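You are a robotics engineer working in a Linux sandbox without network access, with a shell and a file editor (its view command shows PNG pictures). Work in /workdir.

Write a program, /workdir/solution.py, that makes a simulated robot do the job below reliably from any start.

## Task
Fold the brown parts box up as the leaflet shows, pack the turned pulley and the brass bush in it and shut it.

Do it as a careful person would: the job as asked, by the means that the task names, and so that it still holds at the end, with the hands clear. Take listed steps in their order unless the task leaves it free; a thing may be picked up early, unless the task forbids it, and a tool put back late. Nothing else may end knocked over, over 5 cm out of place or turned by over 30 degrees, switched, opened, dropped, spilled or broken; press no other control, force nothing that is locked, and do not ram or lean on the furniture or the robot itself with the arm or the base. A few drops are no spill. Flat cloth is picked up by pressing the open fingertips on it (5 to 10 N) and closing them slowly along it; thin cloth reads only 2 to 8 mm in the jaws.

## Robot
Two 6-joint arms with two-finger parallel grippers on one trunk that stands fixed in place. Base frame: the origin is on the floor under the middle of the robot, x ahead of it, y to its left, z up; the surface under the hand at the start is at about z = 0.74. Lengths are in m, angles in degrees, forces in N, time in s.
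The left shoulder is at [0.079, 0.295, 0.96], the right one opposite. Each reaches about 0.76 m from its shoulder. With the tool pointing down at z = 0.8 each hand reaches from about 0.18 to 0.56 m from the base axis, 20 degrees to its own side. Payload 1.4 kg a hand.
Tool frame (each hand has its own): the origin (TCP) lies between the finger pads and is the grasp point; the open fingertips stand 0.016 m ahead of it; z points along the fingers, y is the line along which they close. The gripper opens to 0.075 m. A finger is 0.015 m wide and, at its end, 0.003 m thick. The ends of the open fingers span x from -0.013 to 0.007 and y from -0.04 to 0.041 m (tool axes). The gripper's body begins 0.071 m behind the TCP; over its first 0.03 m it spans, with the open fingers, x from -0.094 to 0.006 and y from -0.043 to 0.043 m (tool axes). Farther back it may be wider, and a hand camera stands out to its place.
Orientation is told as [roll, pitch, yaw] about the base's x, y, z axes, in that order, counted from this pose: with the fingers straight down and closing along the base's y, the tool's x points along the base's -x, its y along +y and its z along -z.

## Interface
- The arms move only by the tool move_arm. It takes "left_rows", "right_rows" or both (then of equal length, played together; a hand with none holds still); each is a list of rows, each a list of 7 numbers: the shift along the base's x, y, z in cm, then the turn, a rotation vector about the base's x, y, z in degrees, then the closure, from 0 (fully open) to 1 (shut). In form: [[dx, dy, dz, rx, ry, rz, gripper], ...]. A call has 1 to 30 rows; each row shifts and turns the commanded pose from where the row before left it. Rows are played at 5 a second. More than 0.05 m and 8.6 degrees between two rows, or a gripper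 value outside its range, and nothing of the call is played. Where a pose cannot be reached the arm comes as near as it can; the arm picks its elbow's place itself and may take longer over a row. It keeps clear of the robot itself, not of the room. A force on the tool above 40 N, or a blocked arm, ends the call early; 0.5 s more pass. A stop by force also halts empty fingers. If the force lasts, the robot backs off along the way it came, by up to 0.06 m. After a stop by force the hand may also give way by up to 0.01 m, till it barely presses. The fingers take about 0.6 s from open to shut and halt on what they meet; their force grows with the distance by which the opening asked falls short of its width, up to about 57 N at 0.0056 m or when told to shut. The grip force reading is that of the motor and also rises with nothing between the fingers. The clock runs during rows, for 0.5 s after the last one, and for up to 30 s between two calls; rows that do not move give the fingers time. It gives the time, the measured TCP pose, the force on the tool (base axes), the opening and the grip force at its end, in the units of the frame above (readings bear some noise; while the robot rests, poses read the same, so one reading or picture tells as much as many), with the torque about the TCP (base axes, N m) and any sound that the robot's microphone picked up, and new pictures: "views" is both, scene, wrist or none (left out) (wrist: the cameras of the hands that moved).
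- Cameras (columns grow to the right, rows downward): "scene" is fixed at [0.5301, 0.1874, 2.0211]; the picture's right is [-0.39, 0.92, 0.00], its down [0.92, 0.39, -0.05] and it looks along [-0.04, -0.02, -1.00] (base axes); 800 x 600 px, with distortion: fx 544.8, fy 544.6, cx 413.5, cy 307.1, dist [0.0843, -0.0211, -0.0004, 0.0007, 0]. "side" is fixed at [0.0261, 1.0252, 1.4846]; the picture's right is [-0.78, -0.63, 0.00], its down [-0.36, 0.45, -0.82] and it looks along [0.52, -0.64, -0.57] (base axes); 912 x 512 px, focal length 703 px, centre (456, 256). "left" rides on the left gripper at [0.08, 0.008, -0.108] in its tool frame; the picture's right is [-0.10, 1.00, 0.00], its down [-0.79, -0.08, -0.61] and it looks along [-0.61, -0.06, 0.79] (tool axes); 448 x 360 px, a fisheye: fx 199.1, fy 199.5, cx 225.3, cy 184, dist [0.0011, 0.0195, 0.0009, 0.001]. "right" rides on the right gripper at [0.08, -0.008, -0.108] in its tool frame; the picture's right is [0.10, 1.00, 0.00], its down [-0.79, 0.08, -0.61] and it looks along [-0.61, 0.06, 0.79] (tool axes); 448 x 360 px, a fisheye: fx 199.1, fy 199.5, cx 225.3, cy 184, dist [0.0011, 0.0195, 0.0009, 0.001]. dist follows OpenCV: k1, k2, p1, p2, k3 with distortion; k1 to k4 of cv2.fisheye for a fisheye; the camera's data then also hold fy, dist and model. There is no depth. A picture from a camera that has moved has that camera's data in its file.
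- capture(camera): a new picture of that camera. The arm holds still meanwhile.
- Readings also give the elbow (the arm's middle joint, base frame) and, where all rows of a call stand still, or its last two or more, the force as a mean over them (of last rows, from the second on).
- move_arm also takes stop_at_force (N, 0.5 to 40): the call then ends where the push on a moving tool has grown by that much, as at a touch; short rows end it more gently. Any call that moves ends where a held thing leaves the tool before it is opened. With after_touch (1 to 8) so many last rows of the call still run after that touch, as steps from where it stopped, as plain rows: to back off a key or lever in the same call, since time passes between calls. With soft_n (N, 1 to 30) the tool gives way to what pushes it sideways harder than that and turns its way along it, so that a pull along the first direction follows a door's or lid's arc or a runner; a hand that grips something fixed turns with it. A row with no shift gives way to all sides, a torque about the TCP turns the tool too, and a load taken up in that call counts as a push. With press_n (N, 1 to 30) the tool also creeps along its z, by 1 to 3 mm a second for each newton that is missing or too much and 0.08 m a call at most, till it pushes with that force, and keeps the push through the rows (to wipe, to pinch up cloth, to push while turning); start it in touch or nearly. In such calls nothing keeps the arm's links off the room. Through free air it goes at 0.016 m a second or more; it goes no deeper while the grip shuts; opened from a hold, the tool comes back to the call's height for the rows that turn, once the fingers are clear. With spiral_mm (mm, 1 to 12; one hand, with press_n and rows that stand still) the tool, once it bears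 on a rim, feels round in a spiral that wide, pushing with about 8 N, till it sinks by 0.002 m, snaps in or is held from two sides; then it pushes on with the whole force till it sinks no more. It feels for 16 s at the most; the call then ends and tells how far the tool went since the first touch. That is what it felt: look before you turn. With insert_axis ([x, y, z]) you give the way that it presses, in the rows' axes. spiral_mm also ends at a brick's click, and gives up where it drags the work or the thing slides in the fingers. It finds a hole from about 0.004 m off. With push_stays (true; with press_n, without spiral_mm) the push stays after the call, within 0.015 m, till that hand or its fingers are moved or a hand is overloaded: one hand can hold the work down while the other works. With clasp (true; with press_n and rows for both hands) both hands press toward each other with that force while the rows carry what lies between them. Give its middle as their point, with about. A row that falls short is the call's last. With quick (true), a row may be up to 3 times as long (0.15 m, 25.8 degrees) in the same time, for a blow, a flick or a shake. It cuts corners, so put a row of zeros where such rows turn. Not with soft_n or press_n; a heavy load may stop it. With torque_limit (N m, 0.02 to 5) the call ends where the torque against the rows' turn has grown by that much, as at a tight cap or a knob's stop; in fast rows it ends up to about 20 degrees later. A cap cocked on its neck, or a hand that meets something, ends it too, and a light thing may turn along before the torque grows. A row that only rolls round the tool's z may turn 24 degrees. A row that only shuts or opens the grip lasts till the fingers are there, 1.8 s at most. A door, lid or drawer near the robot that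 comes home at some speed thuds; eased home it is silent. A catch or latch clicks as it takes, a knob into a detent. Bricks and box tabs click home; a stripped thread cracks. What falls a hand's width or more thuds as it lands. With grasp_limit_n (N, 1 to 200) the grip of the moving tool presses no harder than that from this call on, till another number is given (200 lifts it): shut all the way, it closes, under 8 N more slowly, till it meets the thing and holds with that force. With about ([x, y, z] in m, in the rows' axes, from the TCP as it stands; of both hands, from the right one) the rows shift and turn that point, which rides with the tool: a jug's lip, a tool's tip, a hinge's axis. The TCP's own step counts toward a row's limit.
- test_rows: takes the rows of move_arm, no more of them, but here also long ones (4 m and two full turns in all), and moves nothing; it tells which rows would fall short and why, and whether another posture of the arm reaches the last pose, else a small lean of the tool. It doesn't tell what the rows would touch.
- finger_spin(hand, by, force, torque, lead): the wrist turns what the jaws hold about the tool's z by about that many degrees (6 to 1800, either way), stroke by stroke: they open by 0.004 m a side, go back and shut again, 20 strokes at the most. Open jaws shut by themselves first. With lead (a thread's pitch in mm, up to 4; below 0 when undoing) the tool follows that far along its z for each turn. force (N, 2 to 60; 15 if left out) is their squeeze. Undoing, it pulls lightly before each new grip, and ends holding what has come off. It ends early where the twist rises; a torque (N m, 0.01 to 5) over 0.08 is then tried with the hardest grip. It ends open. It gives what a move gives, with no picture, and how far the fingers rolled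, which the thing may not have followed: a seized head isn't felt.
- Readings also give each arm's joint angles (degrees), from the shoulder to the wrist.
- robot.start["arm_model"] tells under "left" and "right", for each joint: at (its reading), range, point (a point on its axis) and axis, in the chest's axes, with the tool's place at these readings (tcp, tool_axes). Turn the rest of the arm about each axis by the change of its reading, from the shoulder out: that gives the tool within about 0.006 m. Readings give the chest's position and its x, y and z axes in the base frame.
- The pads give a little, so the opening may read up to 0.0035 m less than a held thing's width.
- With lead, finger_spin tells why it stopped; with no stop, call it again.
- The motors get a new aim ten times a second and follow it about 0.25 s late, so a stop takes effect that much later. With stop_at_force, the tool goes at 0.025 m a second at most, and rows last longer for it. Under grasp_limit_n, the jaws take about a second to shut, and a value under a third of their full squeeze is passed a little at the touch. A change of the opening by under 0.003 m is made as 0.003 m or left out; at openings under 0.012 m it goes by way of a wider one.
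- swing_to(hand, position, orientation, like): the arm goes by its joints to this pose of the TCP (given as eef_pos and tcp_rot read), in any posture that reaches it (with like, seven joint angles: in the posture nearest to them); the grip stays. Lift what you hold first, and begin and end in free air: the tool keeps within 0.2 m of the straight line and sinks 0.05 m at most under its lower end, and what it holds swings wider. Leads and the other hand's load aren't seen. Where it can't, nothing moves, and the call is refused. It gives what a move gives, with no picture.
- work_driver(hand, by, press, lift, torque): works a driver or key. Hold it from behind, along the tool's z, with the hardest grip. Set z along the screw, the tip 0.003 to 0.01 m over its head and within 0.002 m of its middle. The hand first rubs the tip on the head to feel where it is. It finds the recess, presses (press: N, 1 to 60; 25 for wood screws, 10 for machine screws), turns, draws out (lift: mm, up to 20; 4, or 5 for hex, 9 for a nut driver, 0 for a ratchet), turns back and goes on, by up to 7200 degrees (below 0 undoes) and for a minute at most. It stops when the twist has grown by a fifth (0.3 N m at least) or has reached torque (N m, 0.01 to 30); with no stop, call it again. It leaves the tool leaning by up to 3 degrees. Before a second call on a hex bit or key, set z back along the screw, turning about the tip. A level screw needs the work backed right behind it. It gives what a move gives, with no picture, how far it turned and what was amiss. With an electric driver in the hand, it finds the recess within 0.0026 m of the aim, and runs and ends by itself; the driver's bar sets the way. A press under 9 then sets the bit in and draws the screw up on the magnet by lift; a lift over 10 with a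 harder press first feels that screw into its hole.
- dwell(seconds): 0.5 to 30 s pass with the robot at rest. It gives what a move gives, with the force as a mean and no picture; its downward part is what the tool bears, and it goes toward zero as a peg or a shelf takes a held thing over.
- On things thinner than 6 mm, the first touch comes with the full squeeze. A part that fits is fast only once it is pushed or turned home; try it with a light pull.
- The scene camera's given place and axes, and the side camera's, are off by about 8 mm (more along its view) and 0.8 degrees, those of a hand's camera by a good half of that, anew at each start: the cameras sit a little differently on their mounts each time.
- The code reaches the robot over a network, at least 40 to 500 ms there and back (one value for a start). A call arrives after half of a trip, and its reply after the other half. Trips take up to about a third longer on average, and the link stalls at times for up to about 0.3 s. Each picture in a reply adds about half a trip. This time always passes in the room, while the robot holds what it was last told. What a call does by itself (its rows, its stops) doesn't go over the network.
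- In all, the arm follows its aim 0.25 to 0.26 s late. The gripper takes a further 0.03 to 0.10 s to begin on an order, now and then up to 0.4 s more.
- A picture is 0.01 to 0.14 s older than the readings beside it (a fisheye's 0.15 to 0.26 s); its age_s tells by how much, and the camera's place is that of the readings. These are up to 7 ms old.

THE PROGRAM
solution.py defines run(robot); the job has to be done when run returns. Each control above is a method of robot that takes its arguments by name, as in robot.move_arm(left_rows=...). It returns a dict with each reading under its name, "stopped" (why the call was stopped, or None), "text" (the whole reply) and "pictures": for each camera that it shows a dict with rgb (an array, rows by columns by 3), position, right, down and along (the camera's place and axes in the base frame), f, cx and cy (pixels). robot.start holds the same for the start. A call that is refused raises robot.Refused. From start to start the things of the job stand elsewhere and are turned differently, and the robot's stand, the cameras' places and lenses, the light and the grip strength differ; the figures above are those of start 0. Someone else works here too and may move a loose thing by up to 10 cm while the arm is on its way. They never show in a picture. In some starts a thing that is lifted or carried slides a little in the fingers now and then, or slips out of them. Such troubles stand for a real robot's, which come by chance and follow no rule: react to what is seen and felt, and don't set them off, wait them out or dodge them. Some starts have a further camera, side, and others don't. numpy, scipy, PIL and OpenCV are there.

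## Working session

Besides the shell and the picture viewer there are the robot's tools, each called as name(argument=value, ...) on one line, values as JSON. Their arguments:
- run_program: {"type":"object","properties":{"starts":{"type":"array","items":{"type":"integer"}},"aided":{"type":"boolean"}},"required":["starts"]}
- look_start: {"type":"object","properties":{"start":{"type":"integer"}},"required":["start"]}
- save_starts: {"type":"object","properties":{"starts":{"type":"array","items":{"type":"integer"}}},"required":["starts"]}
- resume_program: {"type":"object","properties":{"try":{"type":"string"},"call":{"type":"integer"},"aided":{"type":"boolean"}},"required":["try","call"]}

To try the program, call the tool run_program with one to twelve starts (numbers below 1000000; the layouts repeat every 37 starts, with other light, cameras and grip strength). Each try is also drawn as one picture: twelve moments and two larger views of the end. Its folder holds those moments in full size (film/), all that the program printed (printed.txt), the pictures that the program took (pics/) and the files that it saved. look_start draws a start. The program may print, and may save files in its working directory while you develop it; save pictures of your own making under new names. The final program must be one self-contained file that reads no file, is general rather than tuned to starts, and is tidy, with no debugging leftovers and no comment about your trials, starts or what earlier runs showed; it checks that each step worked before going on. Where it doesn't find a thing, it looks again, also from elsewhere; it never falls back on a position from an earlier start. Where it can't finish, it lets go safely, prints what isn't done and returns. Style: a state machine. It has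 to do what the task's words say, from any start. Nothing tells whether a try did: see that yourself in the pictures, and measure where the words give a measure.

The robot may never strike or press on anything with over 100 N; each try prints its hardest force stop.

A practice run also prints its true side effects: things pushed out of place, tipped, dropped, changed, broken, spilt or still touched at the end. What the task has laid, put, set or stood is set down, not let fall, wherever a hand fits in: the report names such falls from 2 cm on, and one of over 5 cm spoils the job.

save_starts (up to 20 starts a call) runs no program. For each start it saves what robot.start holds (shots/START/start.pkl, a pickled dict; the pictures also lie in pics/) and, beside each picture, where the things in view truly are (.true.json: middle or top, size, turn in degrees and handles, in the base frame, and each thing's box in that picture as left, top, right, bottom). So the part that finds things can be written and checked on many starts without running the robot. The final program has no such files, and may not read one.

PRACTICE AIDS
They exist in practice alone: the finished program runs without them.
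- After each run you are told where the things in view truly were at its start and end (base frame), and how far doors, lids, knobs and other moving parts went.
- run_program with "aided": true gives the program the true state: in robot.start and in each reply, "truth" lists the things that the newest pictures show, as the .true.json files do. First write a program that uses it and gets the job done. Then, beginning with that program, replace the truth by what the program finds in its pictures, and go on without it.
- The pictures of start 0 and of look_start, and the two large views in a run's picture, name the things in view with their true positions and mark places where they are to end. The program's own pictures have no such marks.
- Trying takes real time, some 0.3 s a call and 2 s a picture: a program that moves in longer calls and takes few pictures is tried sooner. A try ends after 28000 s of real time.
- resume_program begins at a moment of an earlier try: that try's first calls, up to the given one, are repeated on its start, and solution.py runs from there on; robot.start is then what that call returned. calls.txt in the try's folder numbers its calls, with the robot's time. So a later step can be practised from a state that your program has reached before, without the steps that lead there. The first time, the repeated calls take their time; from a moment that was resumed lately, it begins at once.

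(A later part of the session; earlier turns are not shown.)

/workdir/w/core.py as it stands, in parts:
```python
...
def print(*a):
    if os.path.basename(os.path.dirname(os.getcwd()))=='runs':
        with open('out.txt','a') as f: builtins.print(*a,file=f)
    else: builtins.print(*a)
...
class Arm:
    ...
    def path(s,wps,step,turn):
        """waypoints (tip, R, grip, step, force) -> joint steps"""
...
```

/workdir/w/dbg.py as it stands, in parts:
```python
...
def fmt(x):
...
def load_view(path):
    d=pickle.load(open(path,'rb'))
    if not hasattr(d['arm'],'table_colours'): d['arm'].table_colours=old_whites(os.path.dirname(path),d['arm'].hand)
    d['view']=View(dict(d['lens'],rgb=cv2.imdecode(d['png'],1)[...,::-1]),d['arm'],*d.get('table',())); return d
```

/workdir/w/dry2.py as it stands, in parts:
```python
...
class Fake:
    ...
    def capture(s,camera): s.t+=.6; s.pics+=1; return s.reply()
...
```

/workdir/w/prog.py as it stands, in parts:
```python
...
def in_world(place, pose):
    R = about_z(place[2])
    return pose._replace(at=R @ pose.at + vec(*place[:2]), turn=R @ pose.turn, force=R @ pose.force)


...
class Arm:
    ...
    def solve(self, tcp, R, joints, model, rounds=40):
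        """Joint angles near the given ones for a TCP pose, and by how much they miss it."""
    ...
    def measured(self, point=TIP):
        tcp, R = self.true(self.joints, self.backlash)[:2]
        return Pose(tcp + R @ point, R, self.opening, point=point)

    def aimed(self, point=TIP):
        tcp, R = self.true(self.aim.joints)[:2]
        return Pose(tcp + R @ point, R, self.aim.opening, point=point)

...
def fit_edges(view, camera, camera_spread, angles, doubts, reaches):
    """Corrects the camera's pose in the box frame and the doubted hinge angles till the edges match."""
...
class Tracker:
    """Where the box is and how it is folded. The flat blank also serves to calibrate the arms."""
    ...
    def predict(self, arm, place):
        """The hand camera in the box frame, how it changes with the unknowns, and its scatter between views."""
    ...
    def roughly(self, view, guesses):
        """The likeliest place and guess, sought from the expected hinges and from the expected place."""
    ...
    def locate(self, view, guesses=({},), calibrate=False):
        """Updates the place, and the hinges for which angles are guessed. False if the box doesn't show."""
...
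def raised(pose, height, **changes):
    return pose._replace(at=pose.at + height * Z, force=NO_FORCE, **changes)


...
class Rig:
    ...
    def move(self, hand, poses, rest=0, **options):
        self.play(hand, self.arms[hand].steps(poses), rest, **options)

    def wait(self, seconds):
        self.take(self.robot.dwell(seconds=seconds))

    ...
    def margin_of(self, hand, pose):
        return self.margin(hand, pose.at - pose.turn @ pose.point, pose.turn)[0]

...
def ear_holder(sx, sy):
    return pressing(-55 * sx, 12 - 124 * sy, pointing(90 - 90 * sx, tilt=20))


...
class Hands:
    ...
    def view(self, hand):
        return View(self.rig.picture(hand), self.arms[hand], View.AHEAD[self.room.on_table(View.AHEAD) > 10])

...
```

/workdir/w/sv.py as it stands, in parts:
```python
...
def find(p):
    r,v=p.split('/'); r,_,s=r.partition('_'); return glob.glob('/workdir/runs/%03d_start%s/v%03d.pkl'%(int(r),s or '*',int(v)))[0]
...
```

View /tmp/m.png

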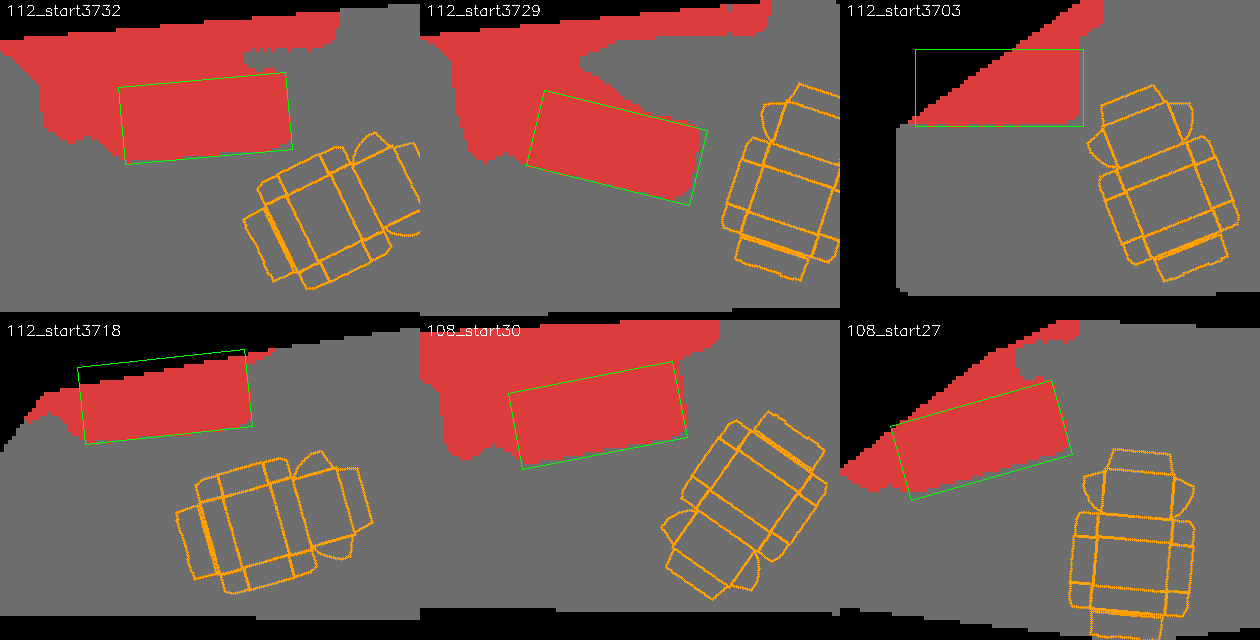

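```bash
cd /workdir; cat w/sv.py; cat w/reg.py; python3 w/sv.py 112_start3712/46
```

```text
"""show a saved view with the fitted and the true outline: sv.py run/vNNN [scale]"""
import sys,os; sys.path.insert(0,'/workdir/w'); os.chdir('/workdir')
from dbg import *
import glob
def find(p):
    r,v=p.split('/'); r,_,s=r.partition('_'); return glob.glob('/workdir/runs/%03d_start%s/v%03d.pkl'%(int(r),s or '*',int(v)))[0]
def relocate(d):
    t=Tracker({h:d['arm'] for h in HANDS}); t.place=d['place']; t.angles=dict(d['angles']); t.spread=d['spread'].copy()
    ok=t.locate(d['view'],d['guesses']); return t,ok
if __name__=='__main__':
    ims=[]
    for p in sys.argv[1:]:
        d=load_view(find(p)); v=d['view']; S=2
        im=cv2.resize(np.clip(v.rgb*150,0,255).astype(np.uint8)[...,::-1],None,fx=S,fy=S,interpolation=cv2.INTER_CUBIC)
        if d['kind']=='box':
            fits=[]; fe=prog.fit_edges
            def f(view,camera,*a): r=fe(view,camera,*a); fits.append((camera,r)); return r
            prog.fit_edges=f; t,ok=relocate(d); prog.fit_edges=fe
            cam,r=fits[-1]; cam=(cam[0]+r.change[:3],cam[1]@rotation(r.change[3:]))
            print(p,ok,r.matched,'%.2f'%r.conflict,fmt(t.place),fmt(r.angles),'| T',fmt(true_angles(d['truth'])) if d['truth'] else '','cam',fmt(cam[0]))
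            o=Outline(v,cam,r.angles); us=o.contour()[0]
            for px,u in zip(o.pixels,us): cv2.circle(im,tuple(np.rint((px+.5)*S-.5).astype(int)),1,(0,255,0) if u else (255,0,0),-1)
        ims.append(im)
    n=min(len(ims),3 if len(ims)!=4 else 2); ims+=[ims[0]*0]*(-len(ims)%n); im=np.vstack([np.hstack(ims[k:k+n]) for k in range(0,len(ims),n)]); s=min(1,1800/im.shape[1]); cv2.imwrite('/tmp/v.png',cv2.resize(im,None,fx=s,fy=s,interpolation=cv2.INTER_AREA))
"""regression over saved box views: reg.py first_run [last_run]"""
import sys,os,glob; sys.path.insert(0,'/workdir/w'); os.chdir('/workdir')
os.environ['OMP_NUM_THREADS']='1'
from dbg import *
from sv import relocate
from multiprocessing import Pool
def one(p):
    try: d=load_view(p)
    except Exception as e: return None
    if d['kind']!='box' or not d['truth']: return None
    tp=true_place(d['truth'])
    if tp is None: return None
    fits=[]; fe=prog.fit_edges
    def f(*a): r=fe(*a); fits.append(r); return r
    prog.fit_edges=f
    t=Tracker({h:d['arm'] for h in HANDS}); t.place=d['place']; t.angles=dict(d['angles']); t.spread=d['spread'].copy(); t.foreign=.2 if d['angles'].get('back wall',0)>30 else .08
    ok=t.locate(d['view'],d['guesses']); prog.fit_edges=fe; r=fits[-1]; T=true_angles(d['truth'])
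    e=t.place-tp; e[2]=wrap(e[2])
    return p[5:].replace('_start','_').replace('v','').replace('.pkl',''),ok,r.matched,r.conflict,r.spill,e,{k:(r.angles.get(k,0),T.get(k,999)) for k in d['guesses'][0]},bool(d['angles']),distance(d['place'],tp)
if __name__=='__main__':
    a=int(sys.argv[1]); b=int(sys.argv[2]) if len(sys.argv)>2 else 9999
    ps=[p for p in sorted(glob.glob('runs/*/v*.pkl')) if a<=int(p[5:8])<=b]
    R=[r for r in Pool(os.cpu_count()).map(one,ps,4) if r]; pickle.dump(R,open('/tmp/reg.pkl','wb'))
    print(len(R),'views; ok',sum(r[1] for r in R))
    good=[r for r in R if r[1] and distance(r[5],0)<16]
    print('spill pct',np.percentile([r[4] for r in good],[50,90,99,100]).round(2),'matched',np.percentile([r[2] for r in good],[0,1,10,50]))
    for p,ok,m,c,s,e,g,folded_,prior in R:
        if not folded_ and (not ok or distance(e,0)<30) and s<.2: continue
        bad=any(abs(x-y)>7 and y!=999 for x,y in g.values()) or distance(e,0)>16
        if bad or not ok or s>.2: print(p,'OK' if ok else 'FAIL','m%d c%.2f s%.2f'%(m,c,s),fmt(e),' '.join('%s%.0f/%.0f'%(SHORT[k],*v) for k,v in g.items()))Traceback (most recent call last):
  File "/workdir/w/sv.py", line 13, in <module>
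    d=load_view(find(p)); v=d['view']; S=2
                ~~~~^^^
  File "/workdir/w/sv.py", line 6, in find
    r,v=p.split('/'); r,_,s=r.partition('_'); return glob.glob('/workdir/runs/%03d_start%s/v%03d.pkl'%(int(r),s or '*',int(v)))[0]
                                                     ~~~~~~~~~~~~~~~~~~~~~~~~~~~~~~~~~~~~~~~~~~~~~~~~~~~~~~~~~~~~~~~~~~~~~~~~~~^^^
IndexError: list index out of range
```

```bash
cd /workdir; python3 w/sv.py 112_3712/46
```

```text
112_3712/46 True 61 0.01 [410.4 -4.5 -93.3] ls86 lfe-20 lbe-20 rs85 rfe-24 rbe-20 | T ls87 rs88 lfe-13 rfe-17 lbe-13 rbe-17 cam [-179.8 125.8 175.5]
```

View /tmp/v.png

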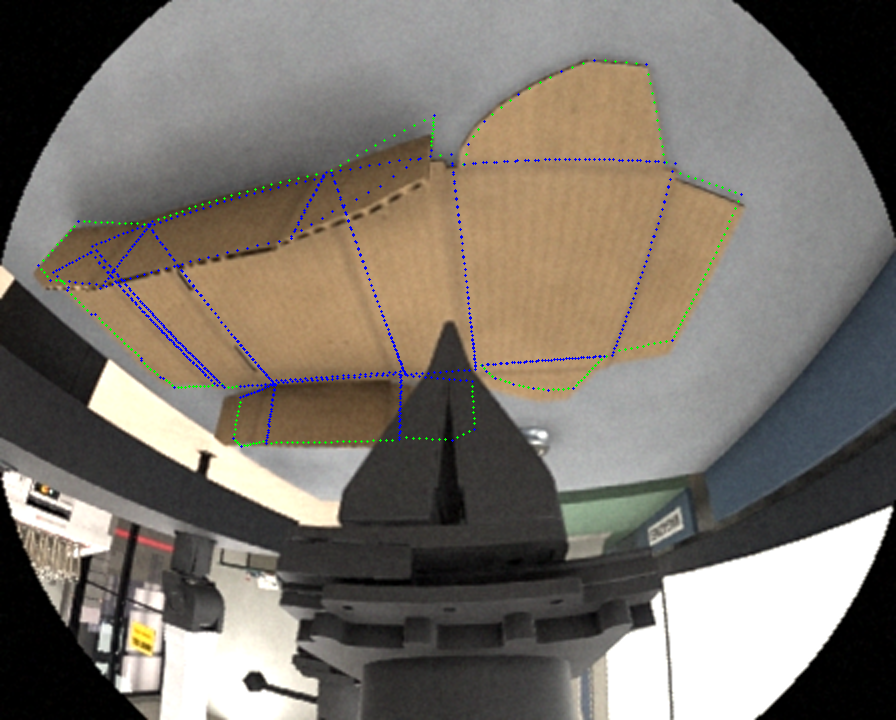

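```bash
cd /workdir; cat > /tmp/p.py <<'E'
import sys; sys.path.insert(0,'/workdir/w')
from sv import *
d=load_view(find('112_3712/46')); v=d['view']
t=Tracker({h:d['arm'] for h in HANDS}); t.place=d['place']; t.angles=dict(d['angles']); t.spread=d['spread'].copy()
rough,guess=t.roughly(v,d['guesses']); print('prior',fmt(t.place),'rough',fmt(rough),guess)
for name,place in ('prior',t.place),('rough',rough):
  for reaches in (8,6,4,3,3),(16,12,8,5,3,3),(12,8,8,6,4,3,3):
    camera,H,scatter=t.predict(v.arm,place); angles={**t.angles,**guess}
    spread = H[:, :-3] @ t.spread[:-3, :-3] @ H[:, :-3].T + H[:, -3:] * t.LOOSE ** 2 @ H[:, -3:].T + scatter
    doubts = {**{n: 2 for n, a in angles.items() if a > 15}, **dict.fromkeys(guess, 8)}
    fit=fit_edges(v,camera,spread,angles,doubts,reaches)
    print(name,reaches,fit.matched,'%.2f %.2f'%(fit.conflict,fit.spill),fmt(place+t.LOOSE**2*(H[:,-3:].T@np.linalg.solve(spread,fit.change))),fmt(fit.change),fmt(fit.angles))
print(fmt(d['arm'].joints),fmt(d['arm'].errors[:6]),d['lens'].get('age_s'))
E
python3 /tmp/p.py; python3 w/reg.py 108 112
```

```text
prior [391.3 5.6 -94.2] rough [407.3 -2.4 -95.7] {'right front ear': -24}
prior (8, 6, 4, 3, 3) 85 0.01 0.02 [403.9 -2.9 -94.4] [-8.3 -13.8 -1.0 0.1 0.1 -0.1] ls87 lfe-20 lbe-20 rs84 rfe-15 rbe-20
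prior (16, 12, 8, 5, 3, 3) 61 0.01 0.04 [409.4 -4.3 -93.6] [-7.4 -17.1 -1.0 0.1 -0.5 0.3] ls86 lfe-20 lbe-20 rs85 rfe-24 rbe-20
prior (12, 8, 8, 6, 4, 3, 3) 66 0.01 0.04 [409.9 -4.6 -93.3] [-7.0 -17.0 -1.0 0.1 -0.7 0.4] ls86 lfe-20 lbe-20 rs85 rfe-24 rbe-20
rough (8, 6, 4, 3, 3) 61 0.01 0.05 [410.4 -4.5 -93.3] [3.1 4.2 -0.9 0.0 -2.0 1.2] ls86 lfe-20 lbe-20 rs85 rfe-24 rbe-20
rough (16, 12, 8, 5, 3, 3) 60 0.01 0.04 [409.7 -4.4 -93.6] [2.6 3.9 -1.0 0.0 -1.8 1.1] ls86 lfe-20 lbe-20 rs85 rfe-24 rbe-20
rough (12, 8, 8, 6, 4, 3, 3) 61 0.01 0.05 [410.4 -4.6 -93.3] [3.1 4.2 -0.9 0.0 -2.0 1.2] ls86 lfe-20 lbe-20 rs85 rfe-24 rbe-20
[27.8 66.9 30.0 72.0 70.7 -66.4] [-2.4 0.5 0.1 3.6 -0.6 -0.9] 0.172
Still running in the background as job /tmp/bash_jobs.1000/9c6688b0d099 (pid 16758).
```

```bash
cd /workdir; sed -n 153,166p runs/112_start3712/calls.txt | tr '\n' ';'; cat > w/cfg.py <<'E'
TRACE=[]
PEEK=[]
GO=(); PEEKGO=()
RESUME='/workdir/runs/112_start3712/s_157.pkl'
MAXSET=0
def script(job,dbg):
    import prog, numpy as np
    from prog import vec,pointing,Y,Z,Pose,raised,shifted,outward,Setback,ear_holder,in_world
    arm=job.arms['left']; good=vec(391.3,5.6,-94.2)
    def show(l):
        r=dbg.STATE['reply']
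        dbg.log(l,arm.measured().at,'aim',arm.aimed().at,'J',arm.joints,'aimJ',arm.aim.joints,'F',np.array(r['left_contact_force']),'T',np.array(r['left_wrist_torque'])*10)
    p=in_world(good,ear_holder(1,-1))
    dbg.log('margins',[float(job.rig.margin_of('left',raised(p,z))) for z in (0,50,100)],arm.aimed().at)
    job.rig.wait(1); show('start')
    job.rig.robot.capture(camera='scene')
    for z in None,80,60,100:
        if z: job.rig.move('left',[raised(p,z,step=10)],rest=3); show(z)
        job.box.place=good; job.box.locate(job.view('left'))
E
./build
```

```text
153 342.9 s capture;154 343.9 s capture;155 345.0 s move_arm;156 348.7 s move_arm;157 348.9 s capture;158 352.0 s move_arm;159 352.9 s move_arm;160 353.1 s capture;161 354.9 s move_arm;162 356.5 s move_arm;163 358.4 s move_arm;164 359.3 s swing_to;165 360.2 s swing_to;166 364.6 s move_arm;
```

resume_program(try="112_start3712", call=157, aided=true)

```text
start 3712: the program ran to its end; ended at 369 s after 9 calls; force stops 0; side effects: none; picture: runs/114_start3712/film.png
truly, at the start (base frame, m): brown parts box middle [0.457, 0.135, 0.741], turned -114.0 degrees; turned pulley middle [0.329, -0.044, 0.748], turned 120.0 degrees; brown parts box inside top [0.459, 0.134, 0.743], turned -114.0 degrees; brass bush middle [0.44, -0.135, 0.749], turned 174.0 degrees; brown parts box inner wall middle [0.316, 0.198, 0.741], turned to -0.0 degrees (shut 90.0, open 0.0); brown parts box wall top middle [0.345, 0.185, 0.741], turned to -0.0 degrees (shut 90.0, open 0.0); brown parts box front wall middle [0.374, 0.172, 0.741], turned to -0.0 degrees (shut 90.0, open 0.0); brown parts box left front ear middle [0.426, 0.281, 0.741], turned to -0.0 degrees (shut 90.0, open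 0.0); brown parts box right front ear middle [0.329, 0.06, 0.741], turned to -0.0 degrees (shut 90.0, open 0.0); brown parts box left side middle [0.506, 0.246, 0.741], turned to -0.0 degrees (shut 90.0, open 0.0); brown parts box right side middle [0.409, 0.025, 0.741], turned to -0.0 degrees (shut 90.0, open 0.0); brown parts box back wall middle [0.54, 0.099, 0.741], turned to -0.0 degrees (shut 90.0, open 0.0); brown parts box left back ear middle [0.586, 0.21, 0.741], turned to 0.0 degrees (shut 90.0, open 0.0); brown parts box right back ear middle [0.489, -0.01, 0.741], turned to 0.0 degrees (shut 90.0, open 0.0); brown parts box lid middle [0.619, 0.064, 0.741], turned to -0.0 degrees (shut 90.0, open 0.0); brown parts box left lid wing middle [0.665, 0.162, 0.741], turned to 0.0 degrees (shut 90.0, open 0.0)
truly, at the end (base frame, m): brown parts box middle [0.393, -0.008, 0.741], turned -97.0 degrees; turned pulley middle [0.539, -0.25, 0.748], turned 83.0 degrees; brown parts box inside top [0.395, -0.008, 0.743], turned -97.0 degrees; brass bush middle [0.5, -0.317, 0.749], turned 148.0 degrees; brown parts box left back ear middle [0.491, 0.081, 0.77], turned to -12.7 degrees (shut 90.0, open 0.0); brown parts box left lid wing middle [0.584, 0.079, 0.742], turned to 0.0 degrees (shut 90.0, open 0.0); brown parts box back wall middle [0.483, -0.018, 0.742], turned to 0.1 degrees (shut 90.0, open 0.0); brown parts box lid middle [0.568, -0.028, 0.742], turned to -0.1 degrees (shut 90.0, open 0.0); brown parts box left side middle [0.404, 0.085, 0.771], turned to 86.8 degrees (shut 90.0, open 0.0); brown parts box lid flap middle [0.649, -0.037, 0.742], turned to -0.0 degrees (shut 90.0, open 0.0); brown parts box right back ear middle [0.467, -0.118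, 0.77], turned to -17.2 degrees (shut 90.0, open 0.0); brown parts box right lid wing middle [0.559, -0.136, 0.742], turned to 0.0 degrees (shut 90.0, open 0.0); brown parts box right side middle [0.383, -0.1, 0.771], turned to 88.0 degrees (shut 90.0, open 0.0); brown parts box left front ear middle [0.318, 0.101, 0.77], turned to -12.7 degrees (shut 90.0, open 0.0); brown parts box front wall middle [0.303, 0.003, 0.742], turned to 0.0 degrees (shut 90.0, open 0.0); brown parts box right front ear middle [0.296, -0.098, 0.77], turned to -17.2 degrees (shut 90.0, open 0.0)
truly, parts that move: brown parts box inner wall turns from 90 (shut) to 0 (open) degrees: -0 at the start, -0 to -0 on the way, 0 at the end; brown parts box wall top turns from 90 (shut) to 0 (open) degrees: -0 at the start, -0 to -0 on the way, 0 at the end; brown parts box front wall turns from 90 (shut) to 0 (open) degrees: -0 at the start, -0 to -0 on the way, 0 at the end; brown parts box left front ear turns from 90 (shut) to 0 (open) degrees: -0 at the start, -27.9 to 0.1 on the way, -12.7 at the end; brown parts box right front ear turns from 90 (shut) to 0 (open) degrees: -0 at the start, -36.3 to -0 on the way, -17.2 at the end; brown parts box left side turns from 90 (shut) to 0 (open) degrees: -0 at the start, -0 to 147 on the way, 86.8 at the end; brown parts box right side turns from 90 (shut) to 0 (open) degrees: -0 at the start, -0 to 149 on the way, 88 at the end; brown parts box back wall turns from 90 (shut) to 0 (open) degrees: -0 at the start, -0 to 0.1 on the way, 0.1 at the end
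```

```bash
cd /workdir; cut -c13-250 runs/114_start3712/out.txt; cat /tmp/bash_jobs.1000/9c6688b0d099/stdout | tail -n +9
```

```text
margins (19.7,12.9,1.3) [530.9 50.6 93.0]
start [531.0 51.9 92.3] aim [530.9 50.6 93.0] J [27.8 66.9 29.7 71.8 70.7 -66.4] aimJ [28.1 66.7 29.7 71.7 70.9 -66.2] F [-1.4 1.5 0.5] T [0.1 0.2 -0.1]
locate v1 l OK  m187 c0.01 s0.02 [399.1 2.4 -94.1] mv [7.8 -3.2 0.1] err [6.1 10.4 2.5]
80 [531.0 52.0 79.9] aim [531.0 50.5 83.0] J [27.8 66.1 33.7 68.4 70.7 -66.4] aimJ [28.1 66.1 33.1 68.9 70.9 -66.2] F [3.5 -1.3 0.3] T [0.4 0.1 0.3]
locate v2 l OK  m181 c0.02 s0.02 [396.4 3.6 -94.2] mv [5.1 -2.0 0.0] err [3.4 11.6 2.4]
60 [529.3 52.6 56.3] aim [531.0 50.5 63.0] J [27.9 66.0 39.1 63.5 70.7 -66.3] aimJ [28.1 65.8 38.3 64.0 70.9 -66.1] F [3.6 -1.9 -0.3] T [0.3 0.3 0.2]
locate v3 l OK  m165 c0.01 s0.03 [395.0 4.2 -94.1] mv [3.7 -1.4 0.1] err [2.0 12.2 2.5]
100 [540.1 47.7 102.8] aim [531.0 50.5 103.0] J [27.7 68.2 24.9 73.1 70.6 -66.6] aimJ [28.1 68.3 24.3 75.5 70.9 -66.2] F [-2.9 1.7 -0.8] T [-0.2 -1.0 0.3]
locate v4 l FAIL  m44 c0.01 s0.41 [391.3 5.6 -94.2] mv [0.0 0.0 0.0] err [-1.7 13.6 2.4]
END setbacks {} real 20 s cpu 12 s
2091 views; ok 2084
spill pct [0.   0.01 0.03 0.09] matched [ 41.  74. 100. 151.]
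108_18/003 OK m103 c0.02 s0.00 [-20.2 -6.8 2.0] 
108_21/001 OK m96 c0.01 s0.00 [21.3 0.6 -1.4] 
108_21/002 OK m246 c0.02 s0.00 [2.2 -18.1 -2.8] 
108_21/009 OK m226 c0.01 s0.00 [-18.8 -0.1 0.0] 
108_23/006 OK m203 c0.02 s0.00 [-3.4 -15.0 -1.8] 
108_23/065 FAIL m57 c0.00 s0.31 [-5.3 -10.0 -1.7] lfe71/83
108_23/075 OK m141 c0.02 s0.00 [-9.1 -8.8 -1.6] fw49/50 wt32/40 iw14/1
108_23/099 OK m136 c0.06 s0.00 [-8.9 -12.7 -1.9] 
108_25/071 OK m146 c0.01 s0.00 [-14.0 -0.5 -0.1] fw48/49 wt36/41 iw9/1
108_25/089 OK m178 c0.01 s0.00 [-16.4 0.5 -0.6] bw5/6 l4/3 fl43/46
108_25/109 OK m120 c0.01 s0.00 [-16.0 -2.2 0.0] bw89/88 l87/92 fl88/87
108_26/001 OK m197 c0.01 s0.00 [14.3 -6.2 -2.4] 
108_26/054 OK m146 c0.01 s0.02 [2.1 -3.8 -0.5] rfe-24/-14
108_26/055 FAIL m33 c0.01 s0.05 [2.1 -3.8 -0.5] 
108_26/061 OK m163 c0.01 s0.00 [1.3 -4.7 -1.0] lfe-24/-14
108_26/062 FAIL m34 c0.01 s0.05 [1.3 -4.7 -0.9] 
108_26/073 OK m115 c0.01 s0.00 [-1.1 -4.4 -0.9] fw48/48 wt36/43 iw12/1
108_28/002 OK m252 c0.02 s0.00 [3.2 -22.0 -3.4] 
108_28/074 OK m112 c0.02 s0.00 [-1.3 4.2 1.2] fw3/1 wt36/43 iw6/1
108_28/075 OK m122 c0.03 s0.00 [-2.0 3.8 1.3] fw50/50 wt37/43 iw10/1
108_35/005 OK m86 c0.02 s0.00 [-11.6 -11.3 -0.2] 
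108_35/108 OK m157 c0.01 s0.00 [-8.4 -4.7 0.2] bw94/88 l82/92 fl89/88
108_36/001 OK m161 c0.02 s0.00 [15.3 -5.4 -3.2] 
108_39/001 OK m199 c0.01 s0.00 [16.2 -2.5 -2.5] 
108_39/002 OK m160 c0.02 s0.00 [-7.9 8.1 5.5] 
108_39/008 FAIL m0 c1.00 s1.00 [-1.8 -3.8 -0.7] 
108_39/072 OK m125 c0.02 s0.00 [-7.2 -3.6 -0.8] fw48/50 wt35/41 iw12/1
112_3700/047 OK m141 c0.01 s0.02 [8.2 2.1 1.0] rfe-24/-16
112_3703/001 OK m202 c0.03 s0.00 [20.0 -8.4 -3.1] 
112_3703/069 OK m92 c0.03 s0.02 [-1.5 2.5 0.2] fw45/47 wt30/39 iw0/1
112_3709/028 FAIL m154 c0.09 s0.00 [3.5 -1.1 -0.0] 
112_3709/074 OK m153 c0.01 s0.00 [0.9 -1.9 -0.1] fw89/90 wt82/90 iw98/90
112_3712/003 OK m156 c0.01 s0.00 [-17.4 14.5 2.2] 
112_3712/004 OK m245 c0.02 s0.00 [-3.1 18.7 2.5] 
112_3712/005 OK m117 c0.01 s0.00 [-14.5 10.5 2.4] 
112_3712/006 OK m198 c0.02 s0.00 [-11.2 12.7 1.9] 
112_3712/007 OK m171 c0.02 s0.00 [-9.2 13.7 2.0] 
112_3712/008 OK m140 c0.01 s0.00 [-8.6 15.1 2.0] 
112_3712/009 OK m202 c0.01 s0.00 [-10.6 14.6 1.9] 
112_3712/010 OK m116 c0.02 s0.00 [-8.6 15.4 2.1] 
112_3712/012 OK m171 c0.01 s0.00 [-15.4 18.6 2.3] 
112_3712/013 OK m125 c0.01 s0.00 [-6.7 16.3 1.8] 
112_3712/014 OK m161 c0.00 s0.00 [-8.8 16.9 2.5] 
112_3712/025 OK m172 c0.02 s0.00 [-7.5 20.1 2.3] 
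112_3712/026 OK m187 c0.02 s0.00 [-5.3 17.7 2.3] 
112_3712/040 OK m163 c0.01 s0.00 [-2.3 15.2 2.4] 
112_3712/041 OK m168 c0.01 s0.00 [0.0 14.9 2.6] 
112_3712/042 OK m156 c0.02 s0.01 [-1.5 15.4 2.3] ls85/87
112_3712/046 OK m61 c0.01 s0.05 [17.4 3.5 3.3] rfe-24/-17
112_3712/051 OK m103 c0.01 s0.00 [-1.0 15.4 2.4] 
112_3712/057 OK m99 c0.01 s0.00 [-1.0 14.9 2.7] 
112_3712/060 OK m194 c0.01 s0.00 [-2.8 16.2 2.5] lbe-12/-12
112_3712/062 OK m185 c0.01 s0.00 [-2.2 16.4 2.5] lbe85/88
112_3712/068 OK m106 c0.01 s0.00 [-0.1 15.6 2.4] fw48/50 wt35/41 iw11/1
112_3715/001 OK m222 c0.02 s0.00 [-25.4 7.1 4.1] 
112_3715/002 OK m237 c0.02 s0.00 [-2.2 -16.2 -2.9] 
112_3715/003 OK m100 c0.02 s0.00 [-16.9 1.6 1.8] 
112_3715/073 OK m119 c0.01 s0.00 [-1.9 7.1 1.2] fw48/49 wt33/43 iw16/1
112_3718/003 OK m107 c0.01 s0.00 [-20.8 -7.5 1.7] 
112_3721/001 OK m102 c0.01 s0.00 [17.4 -9.6 -2.0] 
112_3721/002 OK m247 c0.02 s0.00 [-2.6 -18.5 -2.6] 
112_3721/005 OK m194 c0.02 s0.00 [-16.5 -2.7 -0.0] 
112_3721/009 OK m229 c0.01 s0.00 [-18.3 -1.4 -0.1] 
112_3721/012 OK m156 c0.02 s0.00 [-19.5 2.1 0.4] 
112_3721/069 OK m59 c0.02 s0.02 [-11.9 1.3 0.4] fw49/46 wt30/41 iw0/1
112_3721/100 OK m147 c0.00 s0.03 [-11.9 0.2 0.8] l50/51 fl32/51
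112_3726/001 OK m193 c0.01 s0.00 [15.7 -13.4 -2.5] 
112_3726/054 OK m148 c0.01 s0.02 [1.8 -5.9 -0.4] rfe-24/-14
112_3726/055 FAIL m37 c0.01 s0.04 [1.8 -5.9 -0.4] 
112_3729/001 OK m247 c0.02 s0.00 [18.0 -6.5 0.3] 
112_3729/005 OK m218 c0.01 s0.00 [15.4 6.5 1.1] 
112_3729/011 OK m217 c0.01 s0.00 [15.5 8.9 1.0] 
112_3729/013 OK m174 c0.02 s0.00 [17.4 8.3 1.0] 
112_3729/025 OK m179 c0.01 s0.00 [15.2 7.6 1.3] 
112_3729/026 OK m104 c0.01 s0.00 [21.9 7.2 1.1] 
112_3729/030 OK m98 c0.01 s0.00 [15.1 9.1 1.3] 
112_3729/031 OK m176 c0.01 s0.00 [16.4 7.3 1.4] 
112_3729/033 OK m175 c0.01 s0.00 [15.2 6.3 1.1] 
112_3729/037 OK m174 c0.01 s0.00 [15.5 5.4 1.0] 
112_3729/038 OK m140 c0.01 s0.00 [15.2 6.3 1.2] 
112_3729/039 OK m199 c0.01 s0.00 [14.5 6.4 1.2] 
112_3729/040 OK m156 c0.01 s0.00 [15.4 5.1 0.9] 
112_3729/041 OK m164 c0.02 s0.00 [14.7 6.0 1.0] 
112_3729/047 OK m167 c0.02 s0.00 [15.5 6.9 1.2] 
112_3729/048 OK m180 c0.02 s0.00 [15.2 5.2 1.0] ls85/87
112_3729/051 OK m153 c0.02 s0.02 [15.4 4.1 1.0] rs86/88
112_3729/054 OK m204 c0.02 s0.02 [15.9 7.1 1.4] rfe-16/-17
112_3729/059 OK m116 c0.01 s0.01 [14.8 6.0 0.9] 
112_3729/061 OK m227 c0.01 s0.00 [16.4 5.4 1.1] lfe-13/-13
112_3729/062 OK m98 c0.01 s0.00 [15.7 7.0 1.4] 
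112_3729/064 OK m221 c0.01 s0.00 [16.9 5.6 1.1] lfe80/83
112_3729/068 OK m97 c0.01 s0.00 [16.8 7.1 1.2] 
112_3729/069 OK m205 c0.01 s0.00 [14.2 7.5 1.2] lbe84/88
112_3729/076 OK m179 c0.00 s0.00 [15.1 5.4 1.0] 
112_3729/078 OK m138 c0.01 s0.00 [14.4 6.5 1.2] 
112_3729/081 OK m83 c0.01 s0.00 [17.2 3.6 1.5] 
112_3729/083 OK m99 c0.01 s0.00 [15.7 4.8 1.2] 
112_3729/085 OK m105 c0.00 s0.00 [15.3 7.0 0.6] rw91/96
112_3729/086 OK m128 c0.01 s0.00 [15.7 5.2 1.0] 
112_3729/087 OK m153 c0.00 s0.00 [14.7 6.3 1.0] 
112_3729/089 OK m83 c0.01 s0.00 [17.9 6.0 1.4] 
112_3729/090 OK m147 c0.01 s0.00 [16.8 5.0 1.2] fl46/48
112_3729/092 OK m105 c0.01 s0.00 [15.6 4.3 0.8] 
112_3729/093 FAIL m154 c0.00 s0.15 [16.6 -0.7 1.1] bw38/40 l4/0 fl52/47
112_3729/094 OK m163 c0.00 s0.00 [16.8 4.1 0.8] bw38/40 l2/0 fl52/47
112_3729/105 OK m158 c0.05 s0.00 [16.9 3.6 0.9] bw38/40 l3/0 fl52/47
112_3729/107 OK m106 c0.00 s0.00 [16.8 3.0 1.3] l55/55 fl48/47
112_3732/077 OK m120 c0.03 s0.00 [-1.3 1.0 -0.1] fw50/51 wt37/42 iw9/1
```

```bash
cd /workdir; wc -l src/*.py; cat build; cat w/ed.py; cat w/cfg_full.py
```

```text
   205 src/a_base.py
   211 src/b_arm.py
   216 src/c_view.py
   184 src/d_track.py
   166 src/e_rig.py
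   181 src/f_poses.py
   204 src/g_plan.py
   337 src/h_hands.py
   411 src/j_job.py
  2115 total
#!/bin/bash
# ./build        -> dev stub (w/dbg.py + w/cfg.py drive w/prog.py);  ./build final -> clean file
cd /workdir; cat src/[a-y]_*.py > w/prog.py
if [ "$1" = final ]; then cp w/prog.py solution.py; else printf "import sys\nsys.path.insert(0, '/workdir/w')\ndef run(robot):\n    import dbg\n    dbg.run(robot)\n" > solution.py; fi
def sub(p,a,b,n=1):
    import glob
    p=glob.glob('/workdir/src/'+p+'_*.py')[0] if len(p)==1 else p
    s=open(p).read(); assert s.count(a)>=1,('MISSING',p,a[:60]); assert n==0 or s.count(a)==n,('COUNT',s.count(a),a[:60]); open(p,'w').write(s.replace(a,b))
def cut(p,a,b,new):
    """replace from the start of a up to (not including) b"""
    import glob
    p=glob.glob('/workdir/src/'+p+'_*.py')[0] if len(p)==1 else p
    s=open(p).read(); assert s.count(a)==1,('COUNT',s.count(a),a[:60]); i=s.index(a); j=s.index(b,i+1) if b else len(s); open(p,'w').write(s[:i]+new+s[j:])
TRACE='push_blank carry_box poke fold_over turn_ear pick set_down back_off raise_back_wall tuck seat_tabs'.split()
PEEK='poke turn_ear fold_over raise_back_wall set_down seat_tabs tuck'.split()
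GO=('shut',); PEEKGO=('shut',)
CAM='scene'
MAXSET=4
def patch(dbg):
    import prog
    dbg.traced(prog.Job,'hold',after=lambda s,res,hand,pose,*a,**k: pose.at[2]>50 and dbg.log('HOLD',dbg.STATE['state'],pose.at,s.tip(hand)-pose.at,'op',s.arms[hand].opening),quiet=True)
```

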